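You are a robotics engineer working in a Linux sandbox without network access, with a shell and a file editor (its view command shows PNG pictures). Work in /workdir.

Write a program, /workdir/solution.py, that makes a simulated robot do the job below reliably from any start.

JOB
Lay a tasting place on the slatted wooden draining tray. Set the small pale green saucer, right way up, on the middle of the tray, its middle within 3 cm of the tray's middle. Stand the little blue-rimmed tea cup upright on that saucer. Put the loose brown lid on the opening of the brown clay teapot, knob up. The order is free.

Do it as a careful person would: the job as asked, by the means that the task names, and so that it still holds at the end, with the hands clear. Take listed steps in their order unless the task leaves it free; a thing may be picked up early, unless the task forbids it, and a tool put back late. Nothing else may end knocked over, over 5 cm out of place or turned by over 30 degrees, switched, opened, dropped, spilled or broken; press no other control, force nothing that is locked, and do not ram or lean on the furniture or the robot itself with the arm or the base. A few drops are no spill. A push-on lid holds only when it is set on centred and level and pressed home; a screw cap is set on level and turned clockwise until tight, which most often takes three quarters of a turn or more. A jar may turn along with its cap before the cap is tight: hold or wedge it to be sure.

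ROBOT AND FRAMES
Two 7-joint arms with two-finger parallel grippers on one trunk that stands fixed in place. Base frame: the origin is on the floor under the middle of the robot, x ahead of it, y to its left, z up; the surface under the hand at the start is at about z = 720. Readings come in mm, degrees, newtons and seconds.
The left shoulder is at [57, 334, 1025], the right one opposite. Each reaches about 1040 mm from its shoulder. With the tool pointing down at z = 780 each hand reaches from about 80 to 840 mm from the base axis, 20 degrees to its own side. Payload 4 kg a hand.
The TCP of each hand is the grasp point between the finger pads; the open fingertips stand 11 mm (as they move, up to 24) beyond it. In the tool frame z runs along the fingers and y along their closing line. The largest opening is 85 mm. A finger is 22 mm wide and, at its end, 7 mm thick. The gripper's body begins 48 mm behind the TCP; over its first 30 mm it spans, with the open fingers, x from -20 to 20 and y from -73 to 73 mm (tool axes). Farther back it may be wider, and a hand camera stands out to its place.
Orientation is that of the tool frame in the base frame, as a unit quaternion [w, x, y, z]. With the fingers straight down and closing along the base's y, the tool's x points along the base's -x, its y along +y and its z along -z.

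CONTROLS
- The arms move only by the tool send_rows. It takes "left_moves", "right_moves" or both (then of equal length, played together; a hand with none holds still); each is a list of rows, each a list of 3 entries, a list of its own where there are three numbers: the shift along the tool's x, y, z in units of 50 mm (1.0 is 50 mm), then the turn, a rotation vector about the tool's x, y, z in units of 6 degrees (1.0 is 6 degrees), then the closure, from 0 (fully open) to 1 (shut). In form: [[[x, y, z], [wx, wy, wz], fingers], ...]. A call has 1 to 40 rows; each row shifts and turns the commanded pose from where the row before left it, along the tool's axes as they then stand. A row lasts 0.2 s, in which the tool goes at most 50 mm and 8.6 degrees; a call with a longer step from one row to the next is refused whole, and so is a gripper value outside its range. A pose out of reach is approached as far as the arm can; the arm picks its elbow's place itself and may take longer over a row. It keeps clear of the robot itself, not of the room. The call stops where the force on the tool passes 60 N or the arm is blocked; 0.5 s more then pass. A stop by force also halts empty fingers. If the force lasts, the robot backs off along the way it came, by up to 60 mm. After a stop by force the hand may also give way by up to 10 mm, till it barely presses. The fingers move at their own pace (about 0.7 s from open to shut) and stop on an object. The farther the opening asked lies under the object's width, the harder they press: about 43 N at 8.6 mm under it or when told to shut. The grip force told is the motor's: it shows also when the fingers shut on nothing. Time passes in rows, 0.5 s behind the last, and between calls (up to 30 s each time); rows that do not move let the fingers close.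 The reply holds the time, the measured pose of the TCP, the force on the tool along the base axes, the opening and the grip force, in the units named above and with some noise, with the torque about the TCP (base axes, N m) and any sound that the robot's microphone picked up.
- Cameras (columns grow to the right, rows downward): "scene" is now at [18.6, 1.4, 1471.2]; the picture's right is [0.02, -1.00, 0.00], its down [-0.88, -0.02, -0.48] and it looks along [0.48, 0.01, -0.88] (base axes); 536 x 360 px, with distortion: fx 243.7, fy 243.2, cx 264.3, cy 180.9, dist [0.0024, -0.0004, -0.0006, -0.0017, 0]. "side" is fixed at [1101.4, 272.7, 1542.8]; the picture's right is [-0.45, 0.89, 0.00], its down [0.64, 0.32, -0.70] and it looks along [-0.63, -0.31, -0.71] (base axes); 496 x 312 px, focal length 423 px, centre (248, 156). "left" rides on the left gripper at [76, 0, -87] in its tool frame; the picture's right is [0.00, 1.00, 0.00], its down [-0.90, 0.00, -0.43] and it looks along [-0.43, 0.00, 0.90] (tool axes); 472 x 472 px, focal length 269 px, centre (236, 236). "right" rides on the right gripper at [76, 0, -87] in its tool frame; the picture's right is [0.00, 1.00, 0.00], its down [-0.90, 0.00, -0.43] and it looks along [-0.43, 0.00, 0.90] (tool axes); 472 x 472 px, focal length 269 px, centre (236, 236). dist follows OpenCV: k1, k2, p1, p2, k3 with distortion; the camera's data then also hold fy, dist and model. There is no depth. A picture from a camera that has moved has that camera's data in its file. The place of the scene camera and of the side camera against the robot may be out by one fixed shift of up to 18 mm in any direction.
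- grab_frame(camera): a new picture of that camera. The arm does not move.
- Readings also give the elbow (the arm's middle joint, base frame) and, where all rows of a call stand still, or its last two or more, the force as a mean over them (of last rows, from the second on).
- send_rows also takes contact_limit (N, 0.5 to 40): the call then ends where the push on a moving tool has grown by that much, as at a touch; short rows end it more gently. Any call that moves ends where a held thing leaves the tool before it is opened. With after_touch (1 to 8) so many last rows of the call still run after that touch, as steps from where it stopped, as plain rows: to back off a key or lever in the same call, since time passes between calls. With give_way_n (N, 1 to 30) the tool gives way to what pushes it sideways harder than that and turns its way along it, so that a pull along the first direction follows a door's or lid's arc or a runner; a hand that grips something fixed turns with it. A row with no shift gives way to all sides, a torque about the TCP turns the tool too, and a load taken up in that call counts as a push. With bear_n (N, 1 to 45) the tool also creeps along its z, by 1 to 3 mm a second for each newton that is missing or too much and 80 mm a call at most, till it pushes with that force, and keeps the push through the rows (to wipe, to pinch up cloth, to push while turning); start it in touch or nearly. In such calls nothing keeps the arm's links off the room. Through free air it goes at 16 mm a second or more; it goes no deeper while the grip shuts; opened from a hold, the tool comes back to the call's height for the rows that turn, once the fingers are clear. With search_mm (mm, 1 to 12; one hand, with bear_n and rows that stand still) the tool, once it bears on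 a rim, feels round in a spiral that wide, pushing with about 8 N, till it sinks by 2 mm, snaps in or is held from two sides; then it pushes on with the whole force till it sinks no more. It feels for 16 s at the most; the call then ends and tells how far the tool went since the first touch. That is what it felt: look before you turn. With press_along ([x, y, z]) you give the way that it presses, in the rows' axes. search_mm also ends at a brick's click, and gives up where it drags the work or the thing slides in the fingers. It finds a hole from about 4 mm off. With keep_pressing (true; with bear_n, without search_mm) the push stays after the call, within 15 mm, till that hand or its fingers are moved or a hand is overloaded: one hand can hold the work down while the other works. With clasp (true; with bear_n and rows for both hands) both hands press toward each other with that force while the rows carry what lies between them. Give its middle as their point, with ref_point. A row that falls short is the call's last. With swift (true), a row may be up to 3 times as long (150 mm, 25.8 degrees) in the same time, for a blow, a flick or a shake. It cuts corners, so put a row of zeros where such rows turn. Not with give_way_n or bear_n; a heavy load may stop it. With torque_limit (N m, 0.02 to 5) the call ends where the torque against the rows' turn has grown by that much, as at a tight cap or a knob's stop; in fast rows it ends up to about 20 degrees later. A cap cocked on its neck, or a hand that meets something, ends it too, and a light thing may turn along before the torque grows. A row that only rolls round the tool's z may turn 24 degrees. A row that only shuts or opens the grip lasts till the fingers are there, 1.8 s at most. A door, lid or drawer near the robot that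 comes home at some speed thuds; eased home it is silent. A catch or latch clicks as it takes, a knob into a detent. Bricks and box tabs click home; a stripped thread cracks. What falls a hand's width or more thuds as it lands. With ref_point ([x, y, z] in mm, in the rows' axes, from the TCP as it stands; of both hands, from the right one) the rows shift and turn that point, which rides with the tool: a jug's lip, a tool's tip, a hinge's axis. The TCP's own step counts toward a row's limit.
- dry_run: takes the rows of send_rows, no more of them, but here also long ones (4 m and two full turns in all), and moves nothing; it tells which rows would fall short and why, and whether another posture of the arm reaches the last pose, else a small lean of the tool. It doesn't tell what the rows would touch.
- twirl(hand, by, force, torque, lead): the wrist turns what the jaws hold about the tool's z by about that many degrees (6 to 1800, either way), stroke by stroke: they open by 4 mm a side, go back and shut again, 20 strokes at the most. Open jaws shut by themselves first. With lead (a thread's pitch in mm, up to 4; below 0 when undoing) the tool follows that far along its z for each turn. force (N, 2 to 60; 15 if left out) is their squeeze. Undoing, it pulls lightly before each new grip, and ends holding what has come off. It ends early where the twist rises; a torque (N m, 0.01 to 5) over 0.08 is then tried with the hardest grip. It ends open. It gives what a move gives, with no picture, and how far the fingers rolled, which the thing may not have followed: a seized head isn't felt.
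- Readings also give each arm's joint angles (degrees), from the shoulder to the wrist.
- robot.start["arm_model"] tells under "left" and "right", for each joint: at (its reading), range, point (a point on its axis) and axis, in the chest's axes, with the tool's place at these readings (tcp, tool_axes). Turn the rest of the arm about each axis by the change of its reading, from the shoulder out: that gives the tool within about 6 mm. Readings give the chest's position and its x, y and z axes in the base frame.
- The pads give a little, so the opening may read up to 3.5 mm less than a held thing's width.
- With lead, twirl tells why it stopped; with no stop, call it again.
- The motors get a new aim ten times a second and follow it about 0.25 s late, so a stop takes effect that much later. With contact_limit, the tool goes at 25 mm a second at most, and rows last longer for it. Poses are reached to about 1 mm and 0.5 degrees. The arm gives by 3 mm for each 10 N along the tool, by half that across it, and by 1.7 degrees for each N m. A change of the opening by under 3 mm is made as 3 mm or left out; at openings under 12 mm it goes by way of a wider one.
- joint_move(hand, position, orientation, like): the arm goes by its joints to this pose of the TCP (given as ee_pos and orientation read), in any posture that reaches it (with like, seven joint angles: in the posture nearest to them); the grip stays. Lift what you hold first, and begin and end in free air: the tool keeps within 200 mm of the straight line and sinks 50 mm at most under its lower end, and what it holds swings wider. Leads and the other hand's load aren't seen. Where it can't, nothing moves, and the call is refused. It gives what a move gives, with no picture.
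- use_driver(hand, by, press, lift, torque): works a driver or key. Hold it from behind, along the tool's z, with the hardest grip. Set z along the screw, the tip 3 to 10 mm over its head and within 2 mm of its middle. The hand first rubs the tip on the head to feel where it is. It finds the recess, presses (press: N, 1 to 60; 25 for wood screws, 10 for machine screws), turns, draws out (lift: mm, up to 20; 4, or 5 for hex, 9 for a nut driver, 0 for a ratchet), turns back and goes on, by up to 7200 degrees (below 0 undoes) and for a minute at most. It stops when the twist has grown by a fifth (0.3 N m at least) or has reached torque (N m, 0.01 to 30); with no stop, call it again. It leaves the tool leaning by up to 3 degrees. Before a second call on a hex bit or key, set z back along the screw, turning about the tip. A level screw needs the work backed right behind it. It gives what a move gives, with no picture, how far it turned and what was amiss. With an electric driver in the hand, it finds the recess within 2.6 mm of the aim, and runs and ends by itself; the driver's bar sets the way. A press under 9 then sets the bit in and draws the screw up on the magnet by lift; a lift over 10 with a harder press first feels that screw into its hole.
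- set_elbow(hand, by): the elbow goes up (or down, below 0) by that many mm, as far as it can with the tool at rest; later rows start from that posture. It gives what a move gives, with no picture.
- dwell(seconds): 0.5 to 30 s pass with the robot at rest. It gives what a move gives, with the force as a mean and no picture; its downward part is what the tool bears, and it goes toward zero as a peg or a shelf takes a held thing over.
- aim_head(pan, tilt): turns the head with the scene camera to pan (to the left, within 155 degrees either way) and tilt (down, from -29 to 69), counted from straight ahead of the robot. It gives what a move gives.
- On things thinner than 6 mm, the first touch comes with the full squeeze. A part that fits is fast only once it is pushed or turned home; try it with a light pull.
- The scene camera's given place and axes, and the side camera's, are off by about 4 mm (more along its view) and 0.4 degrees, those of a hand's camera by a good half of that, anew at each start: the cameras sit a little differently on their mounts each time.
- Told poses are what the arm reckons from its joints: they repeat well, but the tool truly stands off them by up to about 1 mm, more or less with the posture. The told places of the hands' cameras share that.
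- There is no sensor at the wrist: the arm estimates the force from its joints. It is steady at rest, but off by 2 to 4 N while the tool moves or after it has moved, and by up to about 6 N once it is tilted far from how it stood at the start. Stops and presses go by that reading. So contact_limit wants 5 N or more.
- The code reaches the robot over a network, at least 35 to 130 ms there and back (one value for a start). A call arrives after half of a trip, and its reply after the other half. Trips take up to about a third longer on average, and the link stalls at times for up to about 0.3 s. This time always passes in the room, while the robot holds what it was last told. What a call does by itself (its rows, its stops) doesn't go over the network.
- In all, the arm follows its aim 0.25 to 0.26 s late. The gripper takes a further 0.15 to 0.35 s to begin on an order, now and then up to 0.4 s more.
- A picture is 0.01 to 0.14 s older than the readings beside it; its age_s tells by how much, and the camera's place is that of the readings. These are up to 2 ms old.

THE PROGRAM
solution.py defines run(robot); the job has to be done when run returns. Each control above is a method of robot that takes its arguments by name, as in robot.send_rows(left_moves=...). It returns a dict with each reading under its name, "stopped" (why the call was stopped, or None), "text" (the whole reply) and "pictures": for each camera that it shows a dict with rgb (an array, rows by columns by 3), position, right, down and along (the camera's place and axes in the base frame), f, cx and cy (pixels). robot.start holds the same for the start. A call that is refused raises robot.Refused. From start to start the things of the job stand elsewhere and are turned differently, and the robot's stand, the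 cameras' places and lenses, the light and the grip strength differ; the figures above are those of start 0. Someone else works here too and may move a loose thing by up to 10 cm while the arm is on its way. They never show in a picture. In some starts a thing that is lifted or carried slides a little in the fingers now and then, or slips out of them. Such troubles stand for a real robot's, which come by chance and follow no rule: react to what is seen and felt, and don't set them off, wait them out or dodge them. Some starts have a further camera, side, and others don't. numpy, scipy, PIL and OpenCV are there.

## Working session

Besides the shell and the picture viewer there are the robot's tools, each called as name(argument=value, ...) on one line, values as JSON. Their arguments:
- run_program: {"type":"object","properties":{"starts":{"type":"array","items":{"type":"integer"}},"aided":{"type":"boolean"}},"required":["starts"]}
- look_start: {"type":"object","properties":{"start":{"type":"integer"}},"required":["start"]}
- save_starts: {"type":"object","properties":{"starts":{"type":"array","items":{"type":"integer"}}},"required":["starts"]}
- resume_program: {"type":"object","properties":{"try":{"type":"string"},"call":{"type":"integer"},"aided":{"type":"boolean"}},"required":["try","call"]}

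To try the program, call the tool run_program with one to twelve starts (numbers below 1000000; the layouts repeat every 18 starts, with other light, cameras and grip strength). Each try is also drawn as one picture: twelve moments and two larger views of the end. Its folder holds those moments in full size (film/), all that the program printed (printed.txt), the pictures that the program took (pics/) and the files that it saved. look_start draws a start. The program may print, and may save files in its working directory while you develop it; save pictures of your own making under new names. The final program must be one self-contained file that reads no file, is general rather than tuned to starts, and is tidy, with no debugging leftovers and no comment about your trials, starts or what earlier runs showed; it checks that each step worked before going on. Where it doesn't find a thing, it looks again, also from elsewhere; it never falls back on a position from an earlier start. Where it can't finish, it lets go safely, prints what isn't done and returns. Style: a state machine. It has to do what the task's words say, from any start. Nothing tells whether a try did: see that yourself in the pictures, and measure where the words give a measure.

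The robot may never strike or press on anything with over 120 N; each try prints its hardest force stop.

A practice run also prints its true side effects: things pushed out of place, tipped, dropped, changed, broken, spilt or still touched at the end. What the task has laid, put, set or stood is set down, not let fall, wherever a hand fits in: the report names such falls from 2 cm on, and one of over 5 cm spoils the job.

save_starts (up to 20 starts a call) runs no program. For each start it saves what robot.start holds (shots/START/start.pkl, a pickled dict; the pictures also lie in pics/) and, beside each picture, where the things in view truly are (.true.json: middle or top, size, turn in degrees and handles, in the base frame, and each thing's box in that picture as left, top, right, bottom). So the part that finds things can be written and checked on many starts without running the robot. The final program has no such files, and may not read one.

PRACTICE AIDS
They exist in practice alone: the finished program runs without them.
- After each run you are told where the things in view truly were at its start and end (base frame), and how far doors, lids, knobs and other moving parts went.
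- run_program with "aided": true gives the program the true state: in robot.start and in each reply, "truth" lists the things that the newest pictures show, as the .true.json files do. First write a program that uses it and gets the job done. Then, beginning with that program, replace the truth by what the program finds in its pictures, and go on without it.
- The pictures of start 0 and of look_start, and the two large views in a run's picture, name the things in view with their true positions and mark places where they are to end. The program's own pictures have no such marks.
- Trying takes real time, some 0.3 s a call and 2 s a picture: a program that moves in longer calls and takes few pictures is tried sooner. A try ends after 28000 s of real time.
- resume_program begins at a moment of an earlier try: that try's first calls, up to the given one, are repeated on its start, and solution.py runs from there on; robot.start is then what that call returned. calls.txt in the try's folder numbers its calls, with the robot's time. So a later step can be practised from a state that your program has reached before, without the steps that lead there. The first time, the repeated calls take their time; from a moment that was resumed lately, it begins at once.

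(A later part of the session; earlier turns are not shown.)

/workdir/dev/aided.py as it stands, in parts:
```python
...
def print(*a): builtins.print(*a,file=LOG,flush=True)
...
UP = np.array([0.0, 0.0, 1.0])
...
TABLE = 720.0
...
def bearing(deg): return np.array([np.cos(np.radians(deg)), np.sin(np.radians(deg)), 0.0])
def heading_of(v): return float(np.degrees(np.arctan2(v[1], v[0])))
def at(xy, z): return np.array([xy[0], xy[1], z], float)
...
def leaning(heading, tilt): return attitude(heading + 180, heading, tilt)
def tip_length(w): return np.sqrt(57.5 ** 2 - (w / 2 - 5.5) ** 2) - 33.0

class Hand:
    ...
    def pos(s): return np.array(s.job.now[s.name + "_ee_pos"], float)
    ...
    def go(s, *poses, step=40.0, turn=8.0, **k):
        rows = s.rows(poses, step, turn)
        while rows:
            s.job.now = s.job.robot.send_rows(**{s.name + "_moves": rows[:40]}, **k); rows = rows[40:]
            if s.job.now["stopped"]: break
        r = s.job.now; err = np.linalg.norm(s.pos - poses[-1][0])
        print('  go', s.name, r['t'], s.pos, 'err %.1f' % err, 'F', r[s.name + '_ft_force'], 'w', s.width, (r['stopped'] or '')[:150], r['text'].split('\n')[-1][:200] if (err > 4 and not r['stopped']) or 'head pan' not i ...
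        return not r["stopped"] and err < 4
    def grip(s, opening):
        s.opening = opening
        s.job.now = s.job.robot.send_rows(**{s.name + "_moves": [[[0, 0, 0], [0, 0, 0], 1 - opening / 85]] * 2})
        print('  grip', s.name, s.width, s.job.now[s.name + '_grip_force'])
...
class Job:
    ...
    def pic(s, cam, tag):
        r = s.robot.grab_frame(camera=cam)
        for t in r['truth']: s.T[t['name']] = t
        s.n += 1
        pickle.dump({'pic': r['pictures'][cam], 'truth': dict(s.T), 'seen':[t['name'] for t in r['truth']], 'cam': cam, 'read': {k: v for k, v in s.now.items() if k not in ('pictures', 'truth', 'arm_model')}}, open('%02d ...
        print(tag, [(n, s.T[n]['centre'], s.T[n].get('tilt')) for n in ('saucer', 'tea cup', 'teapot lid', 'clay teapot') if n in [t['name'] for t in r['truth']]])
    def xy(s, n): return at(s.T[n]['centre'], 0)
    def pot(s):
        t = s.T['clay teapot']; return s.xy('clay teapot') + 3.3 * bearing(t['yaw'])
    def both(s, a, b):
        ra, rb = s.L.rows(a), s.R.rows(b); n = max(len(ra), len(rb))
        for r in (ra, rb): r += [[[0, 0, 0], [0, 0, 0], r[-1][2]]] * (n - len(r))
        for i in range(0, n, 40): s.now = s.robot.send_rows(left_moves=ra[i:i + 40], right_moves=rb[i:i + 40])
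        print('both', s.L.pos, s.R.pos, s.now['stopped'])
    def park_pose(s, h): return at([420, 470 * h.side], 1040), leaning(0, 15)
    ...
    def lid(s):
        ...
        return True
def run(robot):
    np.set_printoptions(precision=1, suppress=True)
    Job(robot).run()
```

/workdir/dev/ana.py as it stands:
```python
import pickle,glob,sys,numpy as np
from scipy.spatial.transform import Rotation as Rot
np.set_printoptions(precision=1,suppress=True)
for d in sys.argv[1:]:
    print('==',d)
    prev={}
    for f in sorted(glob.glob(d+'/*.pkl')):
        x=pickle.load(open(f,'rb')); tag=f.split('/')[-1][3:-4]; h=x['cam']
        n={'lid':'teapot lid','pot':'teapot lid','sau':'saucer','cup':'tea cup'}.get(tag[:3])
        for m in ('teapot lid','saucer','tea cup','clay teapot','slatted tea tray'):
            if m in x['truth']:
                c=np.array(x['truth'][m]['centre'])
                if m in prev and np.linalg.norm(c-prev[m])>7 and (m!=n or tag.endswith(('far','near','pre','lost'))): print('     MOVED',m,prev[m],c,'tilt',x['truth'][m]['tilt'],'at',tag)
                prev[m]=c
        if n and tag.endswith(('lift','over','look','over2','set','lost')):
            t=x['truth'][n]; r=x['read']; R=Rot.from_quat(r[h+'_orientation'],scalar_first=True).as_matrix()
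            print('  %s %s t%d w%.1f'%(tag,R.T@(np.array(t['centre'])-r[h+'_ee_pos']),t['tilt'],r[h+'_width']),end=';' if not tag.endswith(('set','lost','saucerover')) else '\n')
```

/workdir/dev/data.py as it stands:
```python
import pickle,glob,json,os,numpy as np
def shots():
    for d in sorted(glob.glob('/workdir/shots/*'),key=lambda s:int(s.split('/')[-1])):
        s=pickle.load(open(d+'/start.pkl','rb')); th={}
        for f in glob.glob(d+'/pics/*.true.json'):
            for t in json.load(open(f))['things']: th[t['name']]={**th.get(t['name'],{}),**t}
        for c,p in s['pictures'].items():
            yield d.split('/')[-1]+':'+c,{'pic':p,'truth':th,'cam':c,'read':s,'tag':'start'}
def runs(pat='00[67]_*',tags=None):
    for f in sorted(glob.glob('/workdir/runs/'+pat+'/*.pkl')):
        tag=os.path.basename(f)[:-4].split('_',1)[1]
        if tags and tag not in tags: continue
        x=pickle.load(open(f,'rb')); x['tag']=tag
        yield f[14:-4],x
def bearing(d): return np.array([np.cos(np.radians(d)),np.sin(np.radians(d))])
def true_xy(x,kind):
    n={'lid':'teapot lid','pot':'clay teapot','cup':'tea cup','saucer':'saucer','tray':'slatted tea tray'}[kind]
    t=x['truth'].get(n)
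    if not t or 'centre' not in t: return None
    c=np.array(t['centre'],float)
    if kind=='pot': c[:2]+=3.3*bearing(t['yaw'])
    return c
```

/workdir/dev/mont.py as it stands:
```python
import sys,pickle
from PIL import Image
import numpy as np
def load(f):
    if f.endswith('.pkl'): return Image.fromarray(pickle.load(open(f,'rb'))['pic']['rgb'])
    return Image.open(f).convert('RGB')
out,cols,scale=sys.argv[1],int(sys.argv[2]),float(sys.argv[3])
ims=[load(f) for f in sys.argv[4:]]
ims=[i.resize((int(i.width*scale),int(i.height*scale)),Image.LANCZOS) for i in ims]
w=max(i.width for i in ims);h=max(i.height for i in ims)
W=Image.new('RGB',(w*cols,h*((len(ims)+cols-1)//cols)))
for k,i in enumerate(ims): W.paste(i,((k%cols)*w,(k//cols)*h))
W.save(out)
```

```bash
cd /workdir; python3 dev/mont.py pics/m.png 7 0.55 runs/007_start1/*.pkl; python3 -c "
import pickle
x=pickle.load(open('runs/007_start1/04_lidfar.pkl','rb'))
for k,v in x['truth'].items(): print(k,v)
print({k:v for k,v in x['pic'].items() if k!='rgb'})
"
```

```text
saucer {'name': 'saucer', 'centre': [414.0, -250.0, 726.0], 'size': [100.0, 100.0, 12.0], 'yaw': -51.0, 'tilt': 0, 'foot_top_z': [720.0, 732.0]}
slatted tea tray top {'name': 'slatted tea tray top', 'top': [639.0, -50.0, 755.0], 'size': [400.0, 240.0], 'yaw': -90.0}
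tea cup {'name': 'tea cup', 'centre': [419.0, -85.0, 741.0], 'size': [66.0, 66.0, 43.0], 'yaw': 68.0, 'tilt': 0, 'foot_top_z': [720.0, 763.0]}
teapot lid {'name': 'teapot lid', 'centre': [417.0, 54.0, 740.0], 'size': [70.0, 70.0, 40.0], 'yaw': 4.0, 'tilt': 0, 'foot_top_z': [720.0, 760.0], 'handles': [[417.0, 54.0, 756.0]]}
clay teapot {'name': 'clay teapot', 'centre': [427.0, 332.0, 760.0], 'size': [193.0, 113.0, 79.0], 'yaw': 90.0, 'tilt': 0, 'foot_top_z': [720.0, 799.0], 'handles': [[427.0, 423.0, 765.0]]}
slatted tea tray {'name': 'slatted tea tray', 'centre': [639.0, -50.0, 737.0], 'size': [440.0, 280.0, 35.0], 'yaw': -90.0, 'tilt': 0, 'foot_top_z': [720.0, 755.0]}
leaf dish {'name': 'leaf dish', 'centre': [719.0, 320.0, 738.0], 'size': [96.0, 94.0, 36.0], 'yaw': -90.0, 'tilt': 0, 'foot_top_z': [720.0, 756.0]}
tea cloth {'name': 'tea cloth', 'centre': [562.0, -571.0, 723.0], 'corners': [[700.0, -689.0, 724.0], [676.0, -430.0, 726.0], [414.0, -450.0, 723.0], [438.0, -709.0, 724.0]], 'top_z': 726.0, 'own_corners': [[414.0, -450.0, 723.0], [438.0, -709.0, 724.0], [700.0, -689.0, 724.0], [676.0, -430.0, 726.0]], 'lies_open': 1.0}
{'position': array([478.9,   9.7, 985.9]), 'right': array([-0.6102, -0.7922, -0.0054]), 'down': array([-0.7158,  0.5484,  0.4324]), 'along': array([-0.3396,  0.2678, -0.9016]), 'f': 268.6, 'cx': 236.0, 'cy': 236.0, 'age_s': 0.046}
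```

View /workdir/pics/m.png

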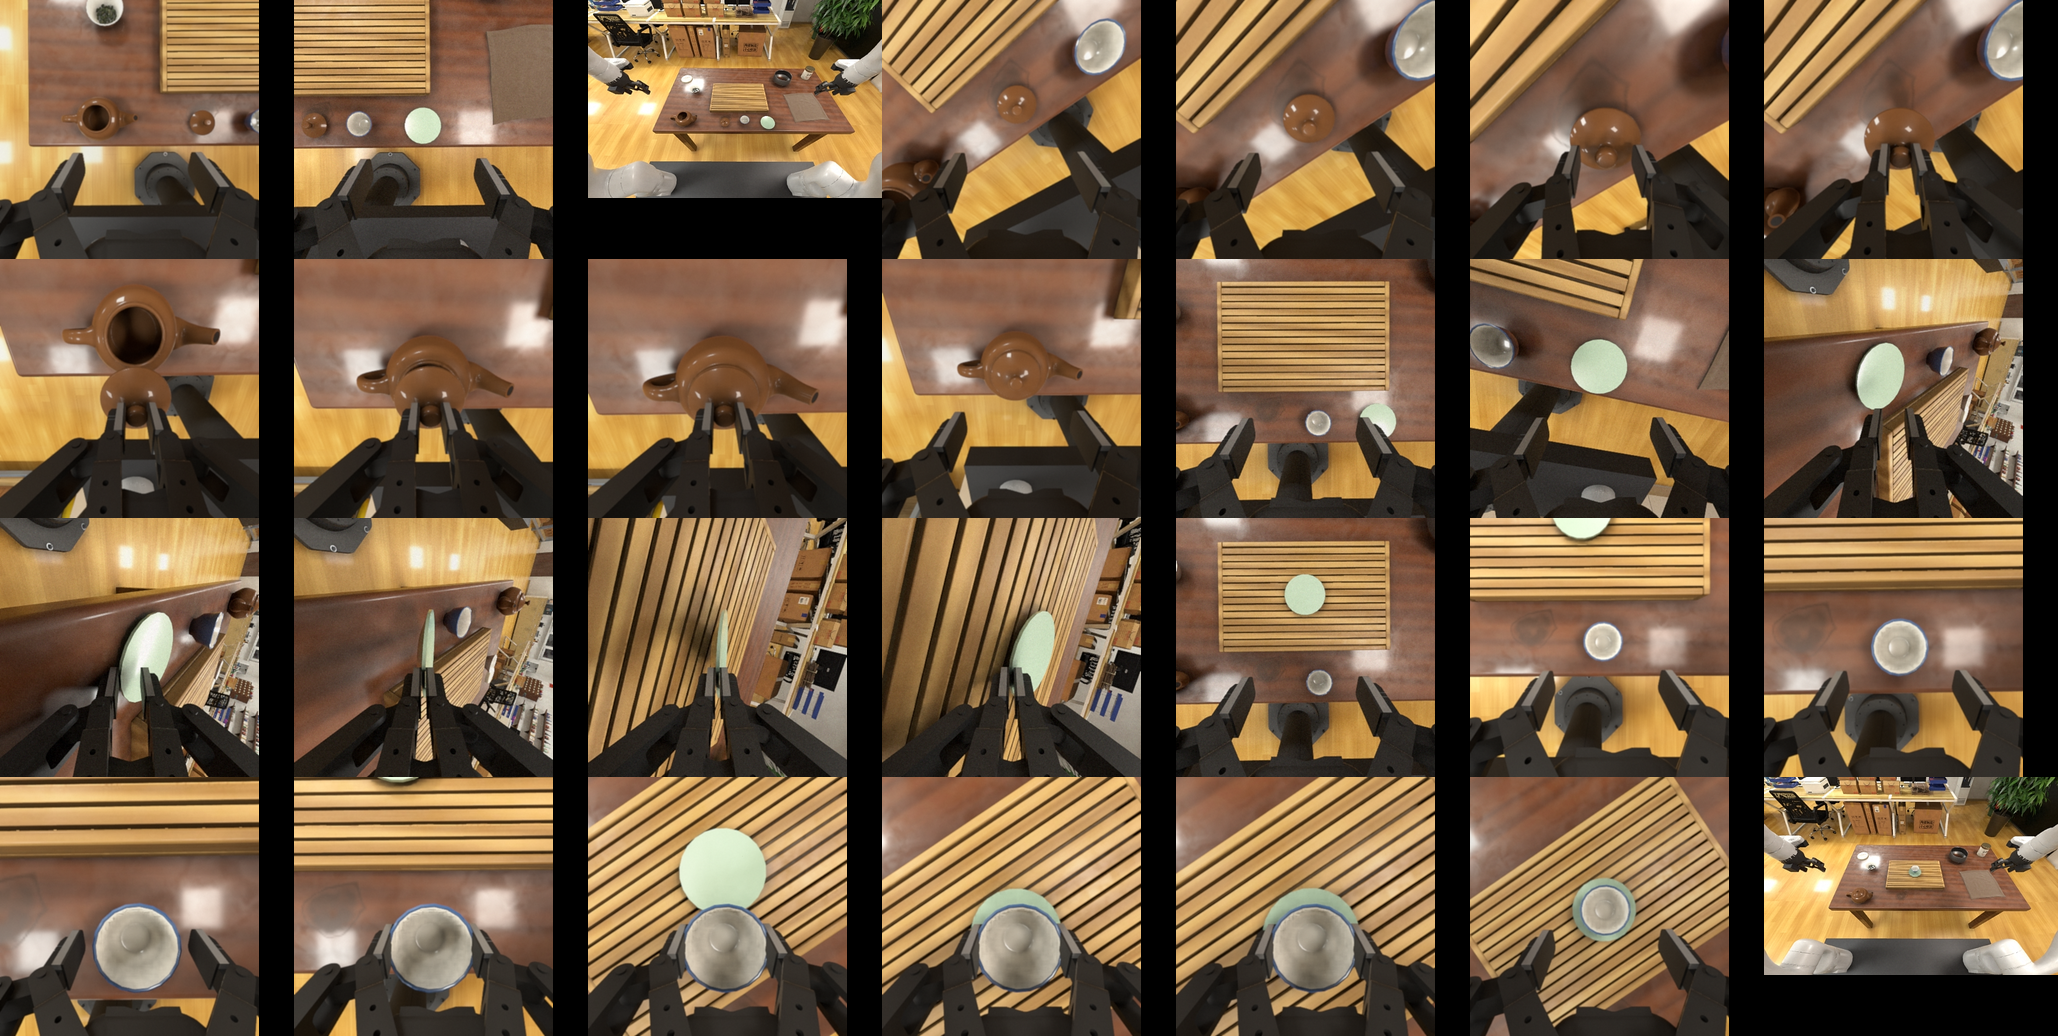

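```bash
cd /workdir; python3 - <<'E'
src=open('dev/aided.py').read()
src=src[:src.index('def run(robot):')]
src+='''
class Tol(Job):
    def run(s):
        s.both([s.park_pose(s.L)], [s.park_pose(s.R)])
        s.robot.aim_head(pan=0, tilt=52); s.pic('scene', 'scene')
        for k in range(3):
            if s.lid(): break
        h=s.L; n='teapot lid'
        R2 = leaning(heading_of(s.pot() - h.shoulder), 0)
        u = bearing(heading_of(s.pot() - h.shoulder)); v=np.cross(UP,u)
        z = TABLE + 26 + tip_length(18)+69
        h.opening=45
        h.go((at(s.pot(), 910), R2)); s.pic(h.name,'top')
        for o in [2*u,3*u,4*u,5*u,7*u,3*v,4*v,5*v,7*v]:
            h.go((at(s.xy(n), z+20), R2),(at(s.xy(n), z), R2),step=10,contact_limit=10)
            h.grip(0); s.pic(h.name,'regrip')
            if h.width<10: print('LOST'); break
            h.go((at(h.pos, z+20), R2),step=5); s.pic(h.name,'up')
            off = at(h.pos - s.xy(n), 0); hang=h.pos[2]-s.T[n]['centre'][2]
            h.go((at(s.pot() + off+o, z + 14), R2))
            h.go((at(s.pot() + off+o, z -10), R2), step=2, contact_limit=6); s.pic(h.name, 'lidset')
            a=(h.pos[2]-hang,s.xy(n)-s.pot(),s.T[n]['centre'][2],s.T[n]['tilt'])
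            h.grip(45)
            h.go((at(h.pos, 900), R2), step=20); s.pic(h.name, 'liddone')
            print('RESULT',o@u,o@v,a,'after',s.xy(n)-s.pot(),s.T[n]['centre'][2],s.T[n]['tilt'])
def run(robot):
    np.set_printoptions(precision=1, suppress=True)
    Tol(robot).run()
'''
open('solution.py','w').write(src)
E
```

```text
(no output)
```

run_program(starts=[1,5], aided=true)

```text
start 1: the program ran to its end; ended at 149 s after 125 calls; force stops 0; side effects: none; picture: runs/010_start1/film.png
truly, at the start (base frame, mm): saucer middle [414.0, -250.0, 726.0], turned -51.0 degrees; slatted tea tray top top [639.0, -50.0, 755.0], turned -90.0 degrees; tea cup middle [419.0, -85.0, 741.0], turned 68.0 degrees; teapot lid middle [417.0, 54.0, 740.0], turned 4.0 degrees; clay teapot middle [427.0, 332.0, 760.0], turned 90.0 degrees; slatted tea tray middle [639.0, -50.0, 737.0], turned -90.0 degrees; leaf dish middle [719.0, 320.0, 738.0], turned -90.0 degrees
truly, at the end (base frame, mm): saucer middle [414.0, -250.0, 726.0], turned -51.0 degrees; slatted tea tray top top [639.0, -50.0, 755.0], turned -90.0 degrees; tea cup middle [419.0, -85.0, 741.0], turned 68.0 degrees; teapot lid middle [428.0, 339.0, 813.0], turned 44.0 degrees; clay teapot middle [427.0, 332.0, 760.0], turned 90.0 degrees; leaf dish middle [719.0, 320.0, 738.0], turned -90.0 degrees; tea cloth middle [562.0, -571.0, 723.0], its own corners [[414.0, -450.0, 723.0], [438.0, -709.0, 724.0], [700.0, -689.0, 724.0], [676.0, -430.0, 726.0]], 100% lying open

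start 5: the program ran to its end; ended at 153 s after 135 calls; force stops 0; side effects: none; picture: runs/010_start5/film.png
truly, at the start (base frame, mm): saucer middle [412.0, -270.0, 726.0], turned 62.0 degrees; slatted tea tray top top [700.0, 6.0, 755.0], turned -90.0 degrees; tea cup middle [509.0, -49.0, 741.0], turned -172.0 degrees; teapot lid middle [490.0, 217.0, 740.0], turned -26.0 degrees; clay teapot middle [441.0, 396.0, 760.0], turned 152.0 degrees; slatted tea tray middle [700.0, 6.0, 737.0], turned -90.0 degrees; leaf dish middle [780.0, 376.0, 738.0], turned -90.0 degrees
truly, at the end (base frame, mm): saucer middle [412.0, -270.0, 726.0], turned 62.0 degrees; slatted tea tray top top [700.0, 6.0, 755.0], turned -90.0 degrees; tea cup middle [509.0, -49.0, 741.0], turned -172.0 degrees; teapot lid middle [437.0, 401.0, 812.0], turned -13.0 degrees; clay teapot middle [440.0, 396.0, 760.0], turned 151.0 degrees; tea cloth middle [562.0, -571.0, 723.0], its own corners [[414.0, -450.0, 723.0], [438.0, -709.0, 724.0], [700.0, -688.0, 724.0], [676.0, -430.0, 726.0]], 100% lying open; leaf dish middle [780.0, 376.0, 738.0], turned -90.0 degrees
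```

```bash
cd /workdir; grep -h -E "RESULT|LOST" runs/010_start1/log.txt runs/010_start5/log.txt | sed 's/np.float64//g; s/array//g'; python3 dev/mont.py pics/m.png 5 0.8 runs/010_start1/*liddone.pkl
```

```text
RESULT 2.0 2.0382831565326392e-19 ((815.1), ([3. , 0.7, 0. ]), 814.0, 1) after [ 1.  -0.3  0. ] 812.0 7
RESULT 3.0000000000000004 -5.616165876864373e-19 ((813.3), ([ 3. , -0.3,  0. ]), 813.0, 7) after [ 2.  -0.3  0. ] 812.0 11
RESULT 4.0 4.0765663130652785e-19 ((812.9000000000001), ([ 4. , -0.3,  0. ]), 813.0, 10) after [ 3.  -0.3  0. ] 813.0 12
RESULT 5.0 -3.577936256773141e-19 ((813.4), ([ 6. , -0.3,  0. ]), 813.0, 13) after [ 3.  -0.3  0. ] 812.0 17
RESULT 7.0 1.5807528123086162e-18 ((813.1), ([ 6. , -0.3,  0. ]), 813.0, 17) after [ 3.  -0.3  0. ] 812.0 16
RESULT 2.621375567961984e-19 3.0 ((815.3), ([-1. ,  1.7,  0. ]), 815.0, 13) after [1.  0.7 0. ] 812.0 6
RESULT 4.0765663130652785e-19 4.0 ((814.8000000000001), ([1. , 2.7, 0. ]), 815.0, 7) after [1.  1.7 0. ] 812.0 9
RESULT -1.1815477701599498e-18 5.0 ((814.0), ([0. , 3.7, 0. ]), 814.0, 3) after [0.  2.7 0. ] 812.0 10
RESULT -8.90509621139291e-19 7.0 ((815.2), ([-1. ,  6.7,  0. ]), 815.0, 2) after [1.  3.7 0. ] 813.0 13
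RESULT 1.9999999999999998 -1.0100325916608298e-17 ((814.1), ([2.9, 0.5, 0. ]), 815.0, 1) after [ 1.9 -0.5  0. ] 812.0 8
RESULT 3.0 -4.290606449054136e-17 ((813.1), ([3.9, 1.5, 0. ]), 813.0, 8) after [1.9 0.5 0. ] 812.0 12
RESULT 3.9999999999999996 -2.0200651833216596e-17 ((813.0), ([3.9, 0.5, 0. ]), 813.0, 11) after [2.9 0.5 0. ] 812.0 13
RESULT 4.999999999999999 5.8015912055366e-17 ((813.5999999999999), ([5.9, 0.5, 0. ]), 814.0, 11) after [2.9 0.5 0. ] 812.0 16
RESULT 7.0 1.0342673737001553e-16 ((814.2), ([6.9, 0.5, 0. ]), 814.0, 16) after [3.9 0.5 0. ] 813.0 23
RESULT 3.0866792339830305e-17 3.0 ((814.7), ([0.9, 1.5, 0. ]), 815.0, 15) after [1.9 0.5 0. ] 812.0 11
RESULT -2.0200651833216596e-17 4.0 ((816.1), ([-0.1,  3.5,  0. ]), 816.0, 9) after [-0.1  0.5  0. ] 812.0 7
RESULT -7.12680960062635e-17 5.0 ((814.8), ([-0.1,  5.5,  0. ]), 815.0, 3) after [-0.1  2.5  0. ] 812.0 12
RESULT 4.864162057267401e-17 6.999999999999999 ((815.8), ([-1.1,  7.4,  0. ]), 816.0, 1) after [-0.1  3.4  0. ] 812.0 15
```

View /workdir/pics/m.png

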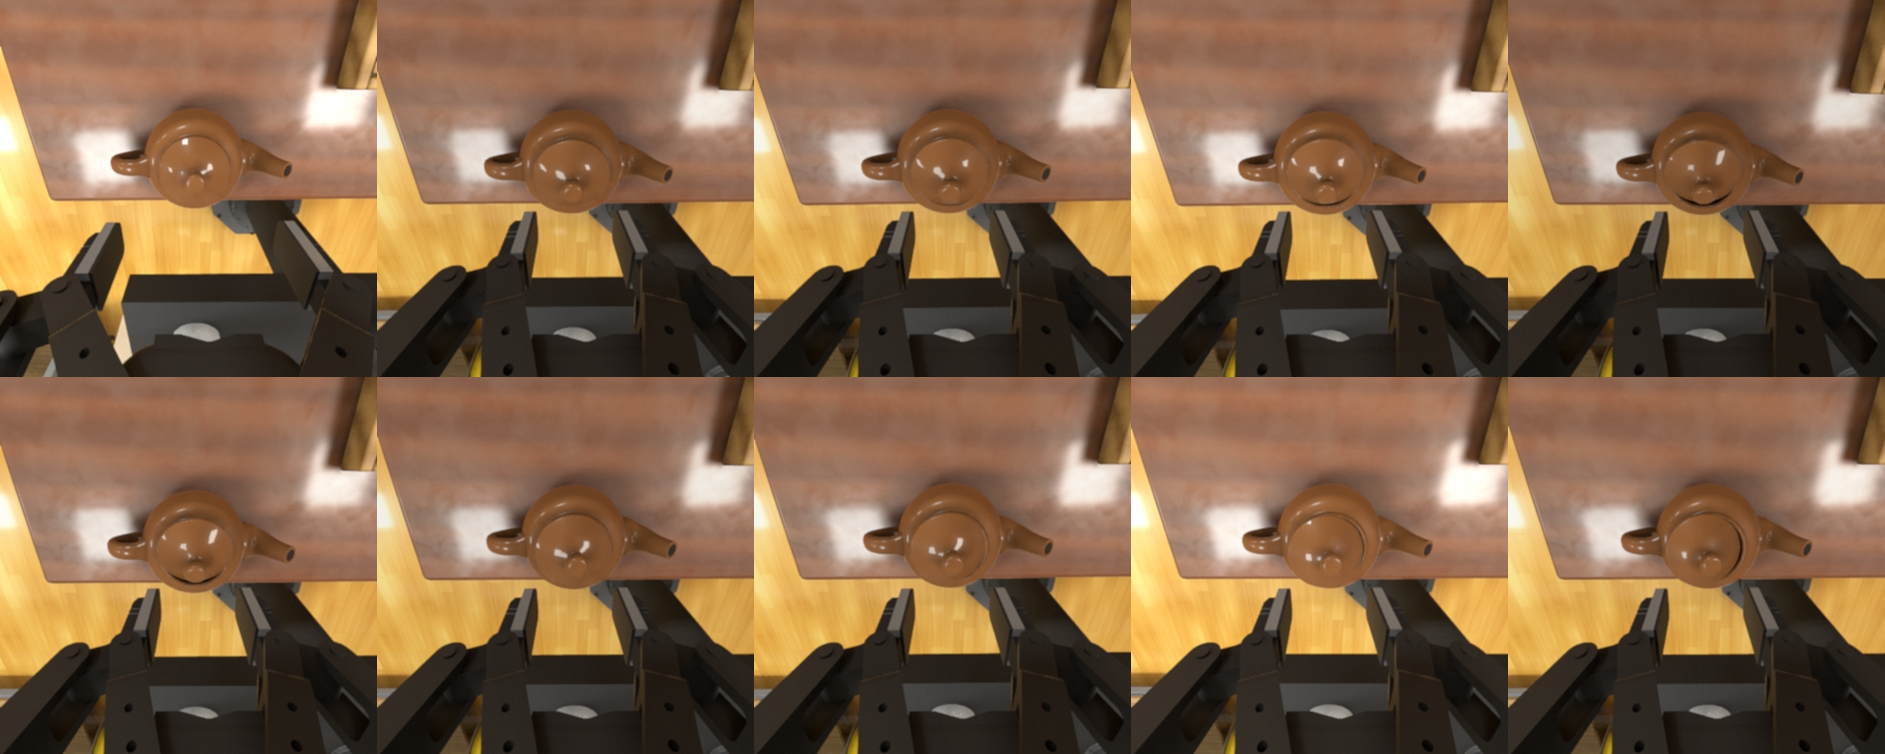

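```bash
cd /workdir; python3 dev/ana.py runs/007_* runs/006* | grep -E "lid" | cut -c1-220; python3 - <<'E'
import sys; sys.path.insert(0,'dev')
from data import *; import cv2
ims=[x['pic']['rgb'][20:330,100:372] for n,x in runs(tags=['potlook'])][:12]
ims=[cv2.resize(i,None,fx=1.2,fy=1.2,interpolation=cv2.INTER_CUBIC) for i in ims]
cv2.imwrite('pics/m.png',np.vstack([np.hstack(ims[:6]),np.hstack(ims[6:12])])[...,::-1])
E
```

```text
  lidlift [ 0.3  0.2 30.7] t0 w19.6;  potlook [ 0.7  0.3 30.7] t0 w19.6;  potover [ 0.6  0.2 30.5] t0 w19.6;  lidset [ 0.3  0.4 30.4] t0 w19.6
  lidlift [-0.2 -0.4 30. ] t0 w19.2;  potlook [-0.3 -0.6 29.6] t0 w19.2;  potover [-0.2 -0.4 29.9] t0 w19.2;  lidset [-0.6 -0.4 30.3] t0 w19.2
  lidlift [ 0.4  0.7 30. ] t0 w20.1;  potlook [-0.   0.7 30.1] t0 w20.1;  potover [-0.4 -0.  29.2] t0 w19.8;  lidset [-0.2  0.1 29.1] t0 w19.8
  lidlift [-0.   0.2 30.4] t0 w20.0;  potlook [-0.7 -0.5 30. ] t1 w20.0;  potover [-0.1 -0.4 30.6] t1 w20.0;  lidset [ 0.1 -0.2 30.2] t0 w20.0
     MOVED teapot lid [602. 102. 740.] [609. 159. 740.] tilt 0 at lidpre
  lidlift [-1.3  0.8 30.9] t0 w19.2;  potlook [-0.3 -0.6 30.2] t0 w19.2;  potover [-0.4  0.8 30.2] t0 w19.2;  lidset [-0.4  0.9 30.2] t0 w19.2
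  lidlift [-0.3 -0.2 31.1] t0 w19.6;  potlook [-0.4  0.9 33. ] t3 w19.9;  potover [-0.8  0.5 33.5] t3 w19.9;  lidset [-0.4  0.1 32.9] t2 w19.9
     MOVED teapot lid [429.  46. 740.] [438. 139. 740.] tilt 0 at lidpre
  lidlift [-0.8 -0.8 33.3] t2 w19.9;  potlook [-0.3 -0.7 32.9] t2 w19.6;  potover [-0.1 -0.6 33.9] t1 w19.6;  lidset [-0.6 -0.2 33.7] t0 w19.6
  lidlift [-1.1 -0.2 30.4] t0 w19.7;  potlook [-0.1  0.  32.2] t1 w19.1;  potover [ 0.  -0.2 31.9] t1 w19.1;  lidset [-0.4 -0.5 32.1] t0 w19.1
  lidlift [ 0.1  0.1 29.7] t0 w19.6;  potlook [-0.4 -0.8 29.7] t0 w19.6;  potover [ 0.2 -0.4 29.9] t0 w19.6;  lidset [ 0.2 -0.9 29.3] t0 w19.6
     MOVED teapot lid [416. 184. 740.] [399. 119. 740.] tilt 0 at lidpre
  lidlift [ 0.7  0.6 30.3] t1 w20.1;  potlook [ 0.6  0.7 30.3] t0 w19.7;  potover [ 0.2  0.4 29.7] t0 w19.7;  lidset [ 1.   0.2 30.3] t0 w19.7
  lidlift [-0.8  0.1 29.8] t0 w20.1;  potlook [-1.2  0.4 30.1] t0 w20.1;  potover [-1.   0.4 30.1] t0 w20.1;  lidset [-1.2 -0.2 29.7] t0 w20.1
     MOVED teapot lid [389. 182. 740.] [437. 138. 740.] tilt 0 at lidpre
  lidlift [ 0.8 -0.5 30.5] t0 w19.5;  potlook [ 0.3  0.5 30.2] t1 w19.5;  potover [ 0.5 -0.2 30.3] t0 w19.5;  lidset [ 0.8 -0.4 30.1] t0 w19.5
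  lidlift [-0.2  0.6 33.8] t2 w19.9;  potlook [-0.7 -0.  33.5] t1 w19.5;  potover [-0.7  0.3 33.2] t1 w19.5;  potover2 [-0.6  0.6 33.2] t1 w19.5;  lidset [-0.6  0.4 33.3] t0 w19.5
```

View /workdir/pics/m.png

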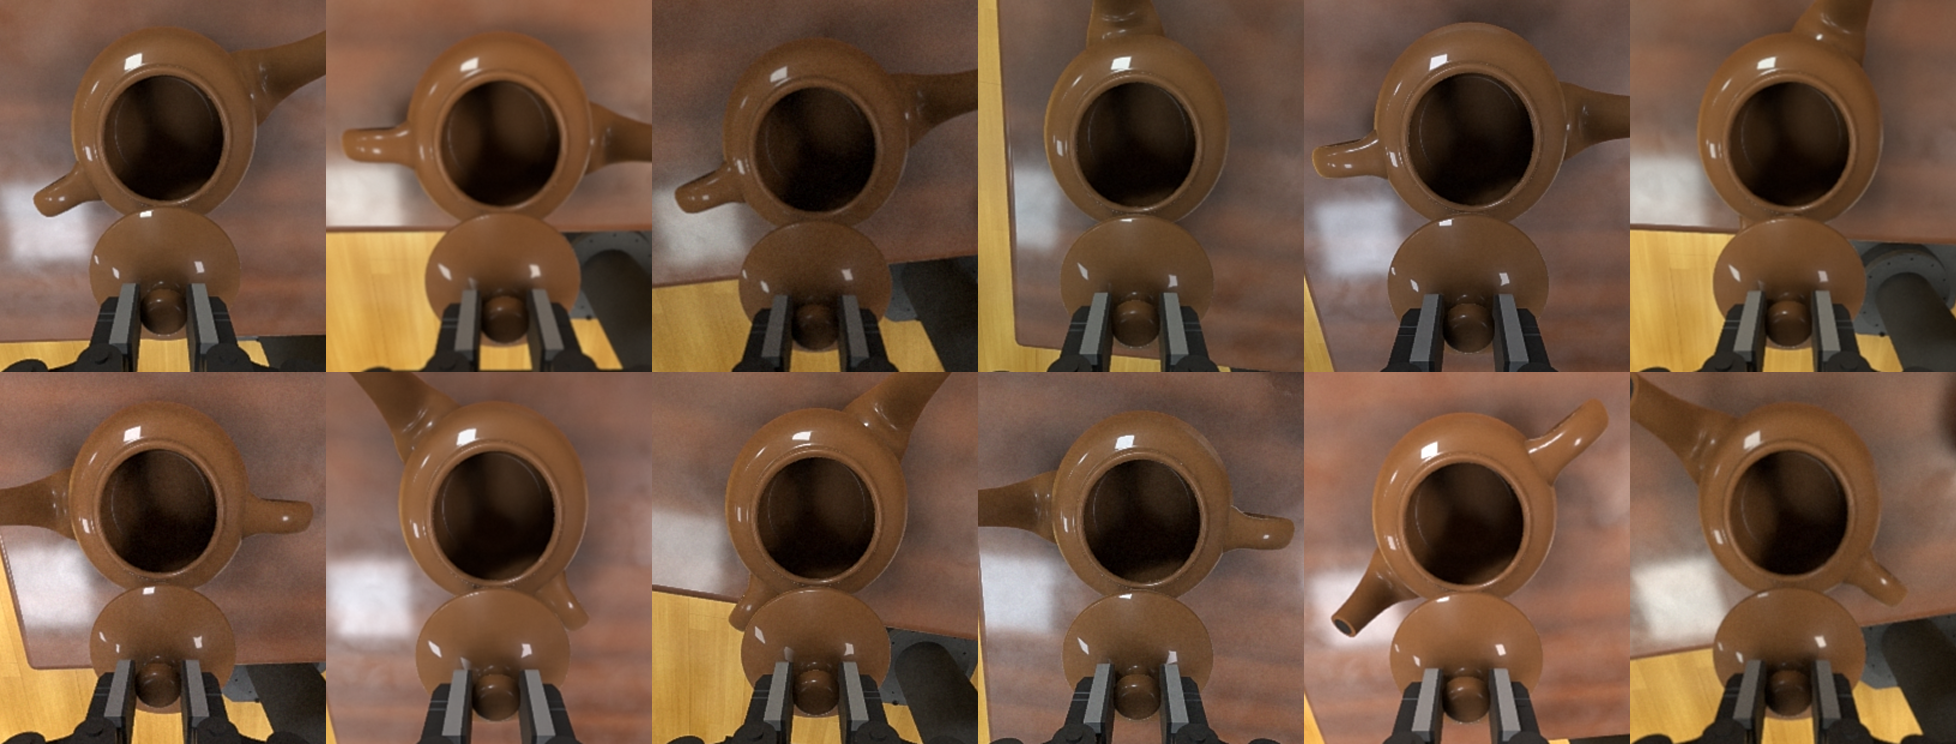

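```bash
cd /workdir; cat > dev/col2.py <<'E'
import sys; sys.path.insert(0,'dev')
from data import *; import cv2
np.set_printoptions(precision=2,suppress=True,linewidth=200)
def feat(p):
    L=np.log(cv2.GaussianBlur(p['rgb'].astype(np.float32),(0,0),0.8)+6)
    a=L[...,0]-L[...,1]; return np.dstack([a,L[...,1]-L[...,2]-0.6*a,L[...,1]])
def samp(p,F,P):
    d=(P-p['position'])@np.array([p['right'],p['down'],p['along']]).T
    u=p['f']*d[:,0]/d[:,2]+p['cx']; v=p['f']*d[:,1]/d[:,2]+p['cy']
    ok=(d[:,2]>0)&(u>0)&(u<470)&(v>0)&(v<270)
    if ok.mean()<0.2: return np.full(3,np.nan)
    return np.median(F[v[ok].astype(int),u[ok].astype(int)],0)
def disc(c,z,r0,r1):
    return np.array([[c[0]+r*np.cos(t),c[1]+r*np.sin(t),z] for r in np.linspace(r0,r1,4) for t in np.linspace(0,6.28,24)])
for n,x in runs(tags=['survey','lidfar','potlook','saucerfar','cupfar','saucerdone','cupover']):
    if not n.startswith(('007_start1/','007_start2','007_start3','007_start10','007_start12')): continue
    p=x['pic']; F=feat(p); out=[]
    ok=(np.abs(F[:270,:,1])<0.12)&(F[:270,:,0]>0.12)
    out.append('tab %s'%np.median(F[:270][ok],0))
    for k,z,r0,r1 in [('lid',730,10,30),('pot',790,38,50),('pot',796,5,27),('saucer',731,10,45),('cup',762,5,25),('tray',755,60,130)]:
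        c=true_xy(x,k)
        if c is not None and not(k=='lid' and c[2]>745):
            v=samp(p,F,disc(c,z+(35 if k=='saucer' and c[2]>750 else 0),r0,r1))
            if v[0]==v[0]: out.append('%s %s'%(k,v))
    print(n[4:],x['cam'][0],' '.join(out))
E
python3 dev/col2.py
cat > dev/mask.py <<'E'
import sys; sys.path.insert(0,'dev')
from data import *; import cv2
from scipy.spatial.transform import Rotation
def tip_length(w): return np.sqrt(57.5 ** 2 - (w / 2 - 5.5) ** 2) - 33.0
ims=[]
for f in ['007_start1/04_lidfar','007_start1/06_lidpre','007_start1/14_saucernear','007_start1/16_saucerlift','007_start1/24_cupover','007_start5/08_potlook']:
    x=pickle.load(open('runs/'+f+'.pkl','rb')); p=x['pic']; r=x['read']; h=x['cam']
    R=Rotation.from_quat(r[h+'_orientation'],scalar_first=True).as_matrix(); w=r[h+'_width']; tip=tip_length(w)
    im=(255*(p['rgb']/255)**0.6).astype(np.uint8)
    for s in (-1,1):
      for part in ([(w/2-1.5,tip+1),(w/2+9,tip+1),(w/2+16,tip-40),(w/2-1.5,tip-40)],[(w/2-1.5,tip-38),(w/2+18,tip-26),(78,-52),(0,-52)]):
        P=np.array([[xx,s*y,z] for xx in(-14,14) for y,z in part])@R.T+r[h+'_ee_pos']
        d=(P-p['position'])@np.array([p['right'],p['down'],p['along']]).T
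        uv=p['f']*d[:,:2]/d[:,2:]+[p['cx'],p['cy']]
        cv2.polylines(im,[cv2.convexHull(uv.astype(np.int32))],True,(0,255,0))
    ims.append(im[200:])
cv2.imwrite('pics/m.png',np.vstack([np.hstack(ims[:3]),np.hstack(ims[3:])])[...,::-1])
E
python3 dev/mask.py
```

```text
start1/01_survey l tab [0.32 0.03 4.63] lid [0.42 0.23 4.39] pot [0.38 0.18 4.52] pot [0.47 0.29 3.61] cup [0.03 0.03 5.  ] tray [0.24 0.33 5.05]
start1/02_survey r tab [0.32 0.04 4.63] lid [0.4  0.19 4.41] saucer [-0.07  0.18  5.48] cup [0.06 0.07 5.13] tray [0.23 0.28 5.08]
start1/04_lidfar l tab [0.31 0.02 4.63] lid [0.4  0.22 4.55] cup [0.05 0.08 5.17]
start1/08_potlook l tab [0.3  0.02 4.72] pot [0.4  0.23 4.49] pot [0.54 0.24 3.04]
start1/13_saucerfar r tab [0.29 0.01 4.58] saucer [-0.08  0.19  5.42] cup [0.08 0.09 4.59]
start1/19_saucerdone r tab [0.34 0.02 4.5 ] saucer [-0.08  0.19  5.42] tray [0.24 0.31 4.98]
start1/20_cupfar l tab [0.31 0.02 4.68] saucer [-0.06  0.16  5.56] cup [0.05 0.08 5.32] tray [0.24 0.32 5.19]
start1/24_cupover l tab [0.3  0.02 4.74] saucer [-0.07  0.18  5.48] cup [0.06 0.08 5.1 ] tray [0.22 0.29 5.13]
start10/01_survey l tab [0.31 0.01 4.31] lid [0.4  0.27 4.04] pot [0.38 0.22 4.18] pot [0.46 0.24 3.09] cup [0.02 0.07 4.77]
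start10/02_survey r tab [0.3  0.02 4.43] lid [0.36 0.21 4.31] saucer [-0.12  0.17  5.42] tray [0.18 0.25 4.97]
start10/04_lidfar l tab [0.31 0.01 4.27] lid [0.4  0.23 4.19] tray [0.23 0.31 4.81]
start10/08_potlook l tab [0.29 0.01 4.33] pot [0.39 0.22 4.13] pot [0.47 0.13 2.76] cup [0.02 0.08 4.86]
start10/13_saucerfar r tab [0.24 0.01 4.54] saucer [-0.15  0.21  5.39]
start10/19_saucerfar r tab [0.24 0.01 4.59] saucer [-0.15  0.21  5.43]
start10/25_saucerdone r tab [0.28 0.01 4.4 ] saucer [-0.15  0.22  5.39] tray [0.19 0.3  4.97]
start10/26_cupfar r tab [0.27 0.01 4.46] pot [0.35 0.21 4.29] pot [0.36 0.22 4.3 ] cup [0.   0.07 5.05]
start10/30_cupover r tab [0.4  0.09 4.26] saucer [-0.16  0.21  5.37] cup [0.01 0.07 4.73] tray [0.18 0.28 4.89]
start12/01_survey l tab [ 0.27 -0.03  4.5 ] lid [0.34 0.17 4.33] pot [0.33 0.15 4.41] pot [0.44 0.18 3.07] cup [-0.02  0.02  4.79] tray [0.19 0.27 5.06]
start12/02_survey r tab [ 0.33 -0.03  4.37] saucer [-0.11  0.14  5.35] cup [0.04 0.02 4.75] tray [0.21 0.21 4.96]
start12/04_lidfar l tab [ 0.27 -0.04  4.49] lid [0.34 0.17 4.31] cup [-0.01  0.03  4.97]
start12/08_potlook l tab [ 0.26 -0.03  4.48] pot [0.33 0.16 4.41] pot [0.46 0.1  2.57]
start12/13_saucerfar r tab [ 0.28 -0.06  4.5 ] saucer [-0.13  0.16  5.36]
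start12/19_saucerdone r tab [ 0.3  -0.05  4.26] saucer [-0.13  0.17  5.24] tray [0.22 0.24 4.79]
start12/20_cupfar r tab [ 0.31 -0.05  4.39] cup [0.03 0.01 4.95]
start12/24_cupover r tab [0.23 0.08 4.39] saucer [-0.13  0.16  5.37] cup [0.03 0.01 4.8 ] tray [0.21 0.23 4.88]
start2/01_survey l tab [0.3  0.04 4.47] lid [0.38 0.23 4.3 ] pot [0.36 0.22 4.38] pot [0.48 0.31 3.14] cup [0.   0.09 4.93]
start2/02_survey r tab [0.33 0.03 4.7 ] lid [0.4  0.18 4.52] saucer [-0.08  0.18  5.56]
start2/04_lidfar l tab [0.28 0.03 4.68] lid [0.38 0.24 4.56] saucer [-0.13  0.23  5.48]
start2/07_lidfar l tab [0.29 0.03 4.58] lid [0.38 0.24 4.42]
start2/11_potlook l tab [0.28 0.03 4.57] pot [0.37 0.25 4.4 ] pot [0.46 0.22 3.13]
start2/16_saucerfar r tab [0.31 0.01 4.75] saucer [-0.    0.03  5.56]
start2/22_saucerdone r tab [0.32 0.02 4.68] saucer [-0.08  0.18  5.56] tray [0.23 0.3  5.18]
start2/23_cupfar r tab [0.32 0.03 4.72] cup [0.05 0.07 5.18] tray [0.25 0.35 5.13]
start2/27_cupover r tab [0.39 0.05 4.72] saucer [-0.03  0.1   5.56] tray [0.23 0.31 5.23]
start3/01_survey l tab [ 0.33 -0.02  4.68] pot [0.39 0.18 4.55]
start3/02_survey r tab [ 0.33 -0.01  4.39] saucer [-0.1   0.17  5.38] cup [0.04 0.05 5.  ] tray [0.23 0.29 4.9 ]
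start3/04_lidfar l tab [ 0.31 -0.03  4.62] lid [0.38 0.17 4.37]
start3/08_potlook l tab [ 0.31 -0.02  4.59] pot [0.39 0.17 4.5 ] pot [0.47 0.15 3.16]
start3/13_saucerfar r tab [ 0.32 -0.01  4.41] saucer [-0.1   0.17  5.4 ] cup [0.04 0.05 4.98] tray [0.23 0.29 4.95]
start3/20_saucerfar r tab [ 0.32 -0.    4.29] saucer [-0.1   0.18  5.2 ] tray [0.23 0.28 4.87]
start3/26_saucerfar r tab [ 0.32 -0.    4.3 ] saucer [-0.11  0.18  5.26] tray [0.23 0.28 4.86]
start3/31_cupfar l tab [0.26 0.02 4.73] cup [0.04 0.03 5.27]
start3/35_cupover l tab [ 0.3  -0.03  4.68] saucer [-0.08  0.15  5.42] tray [0.25 0.29 5.15]
```

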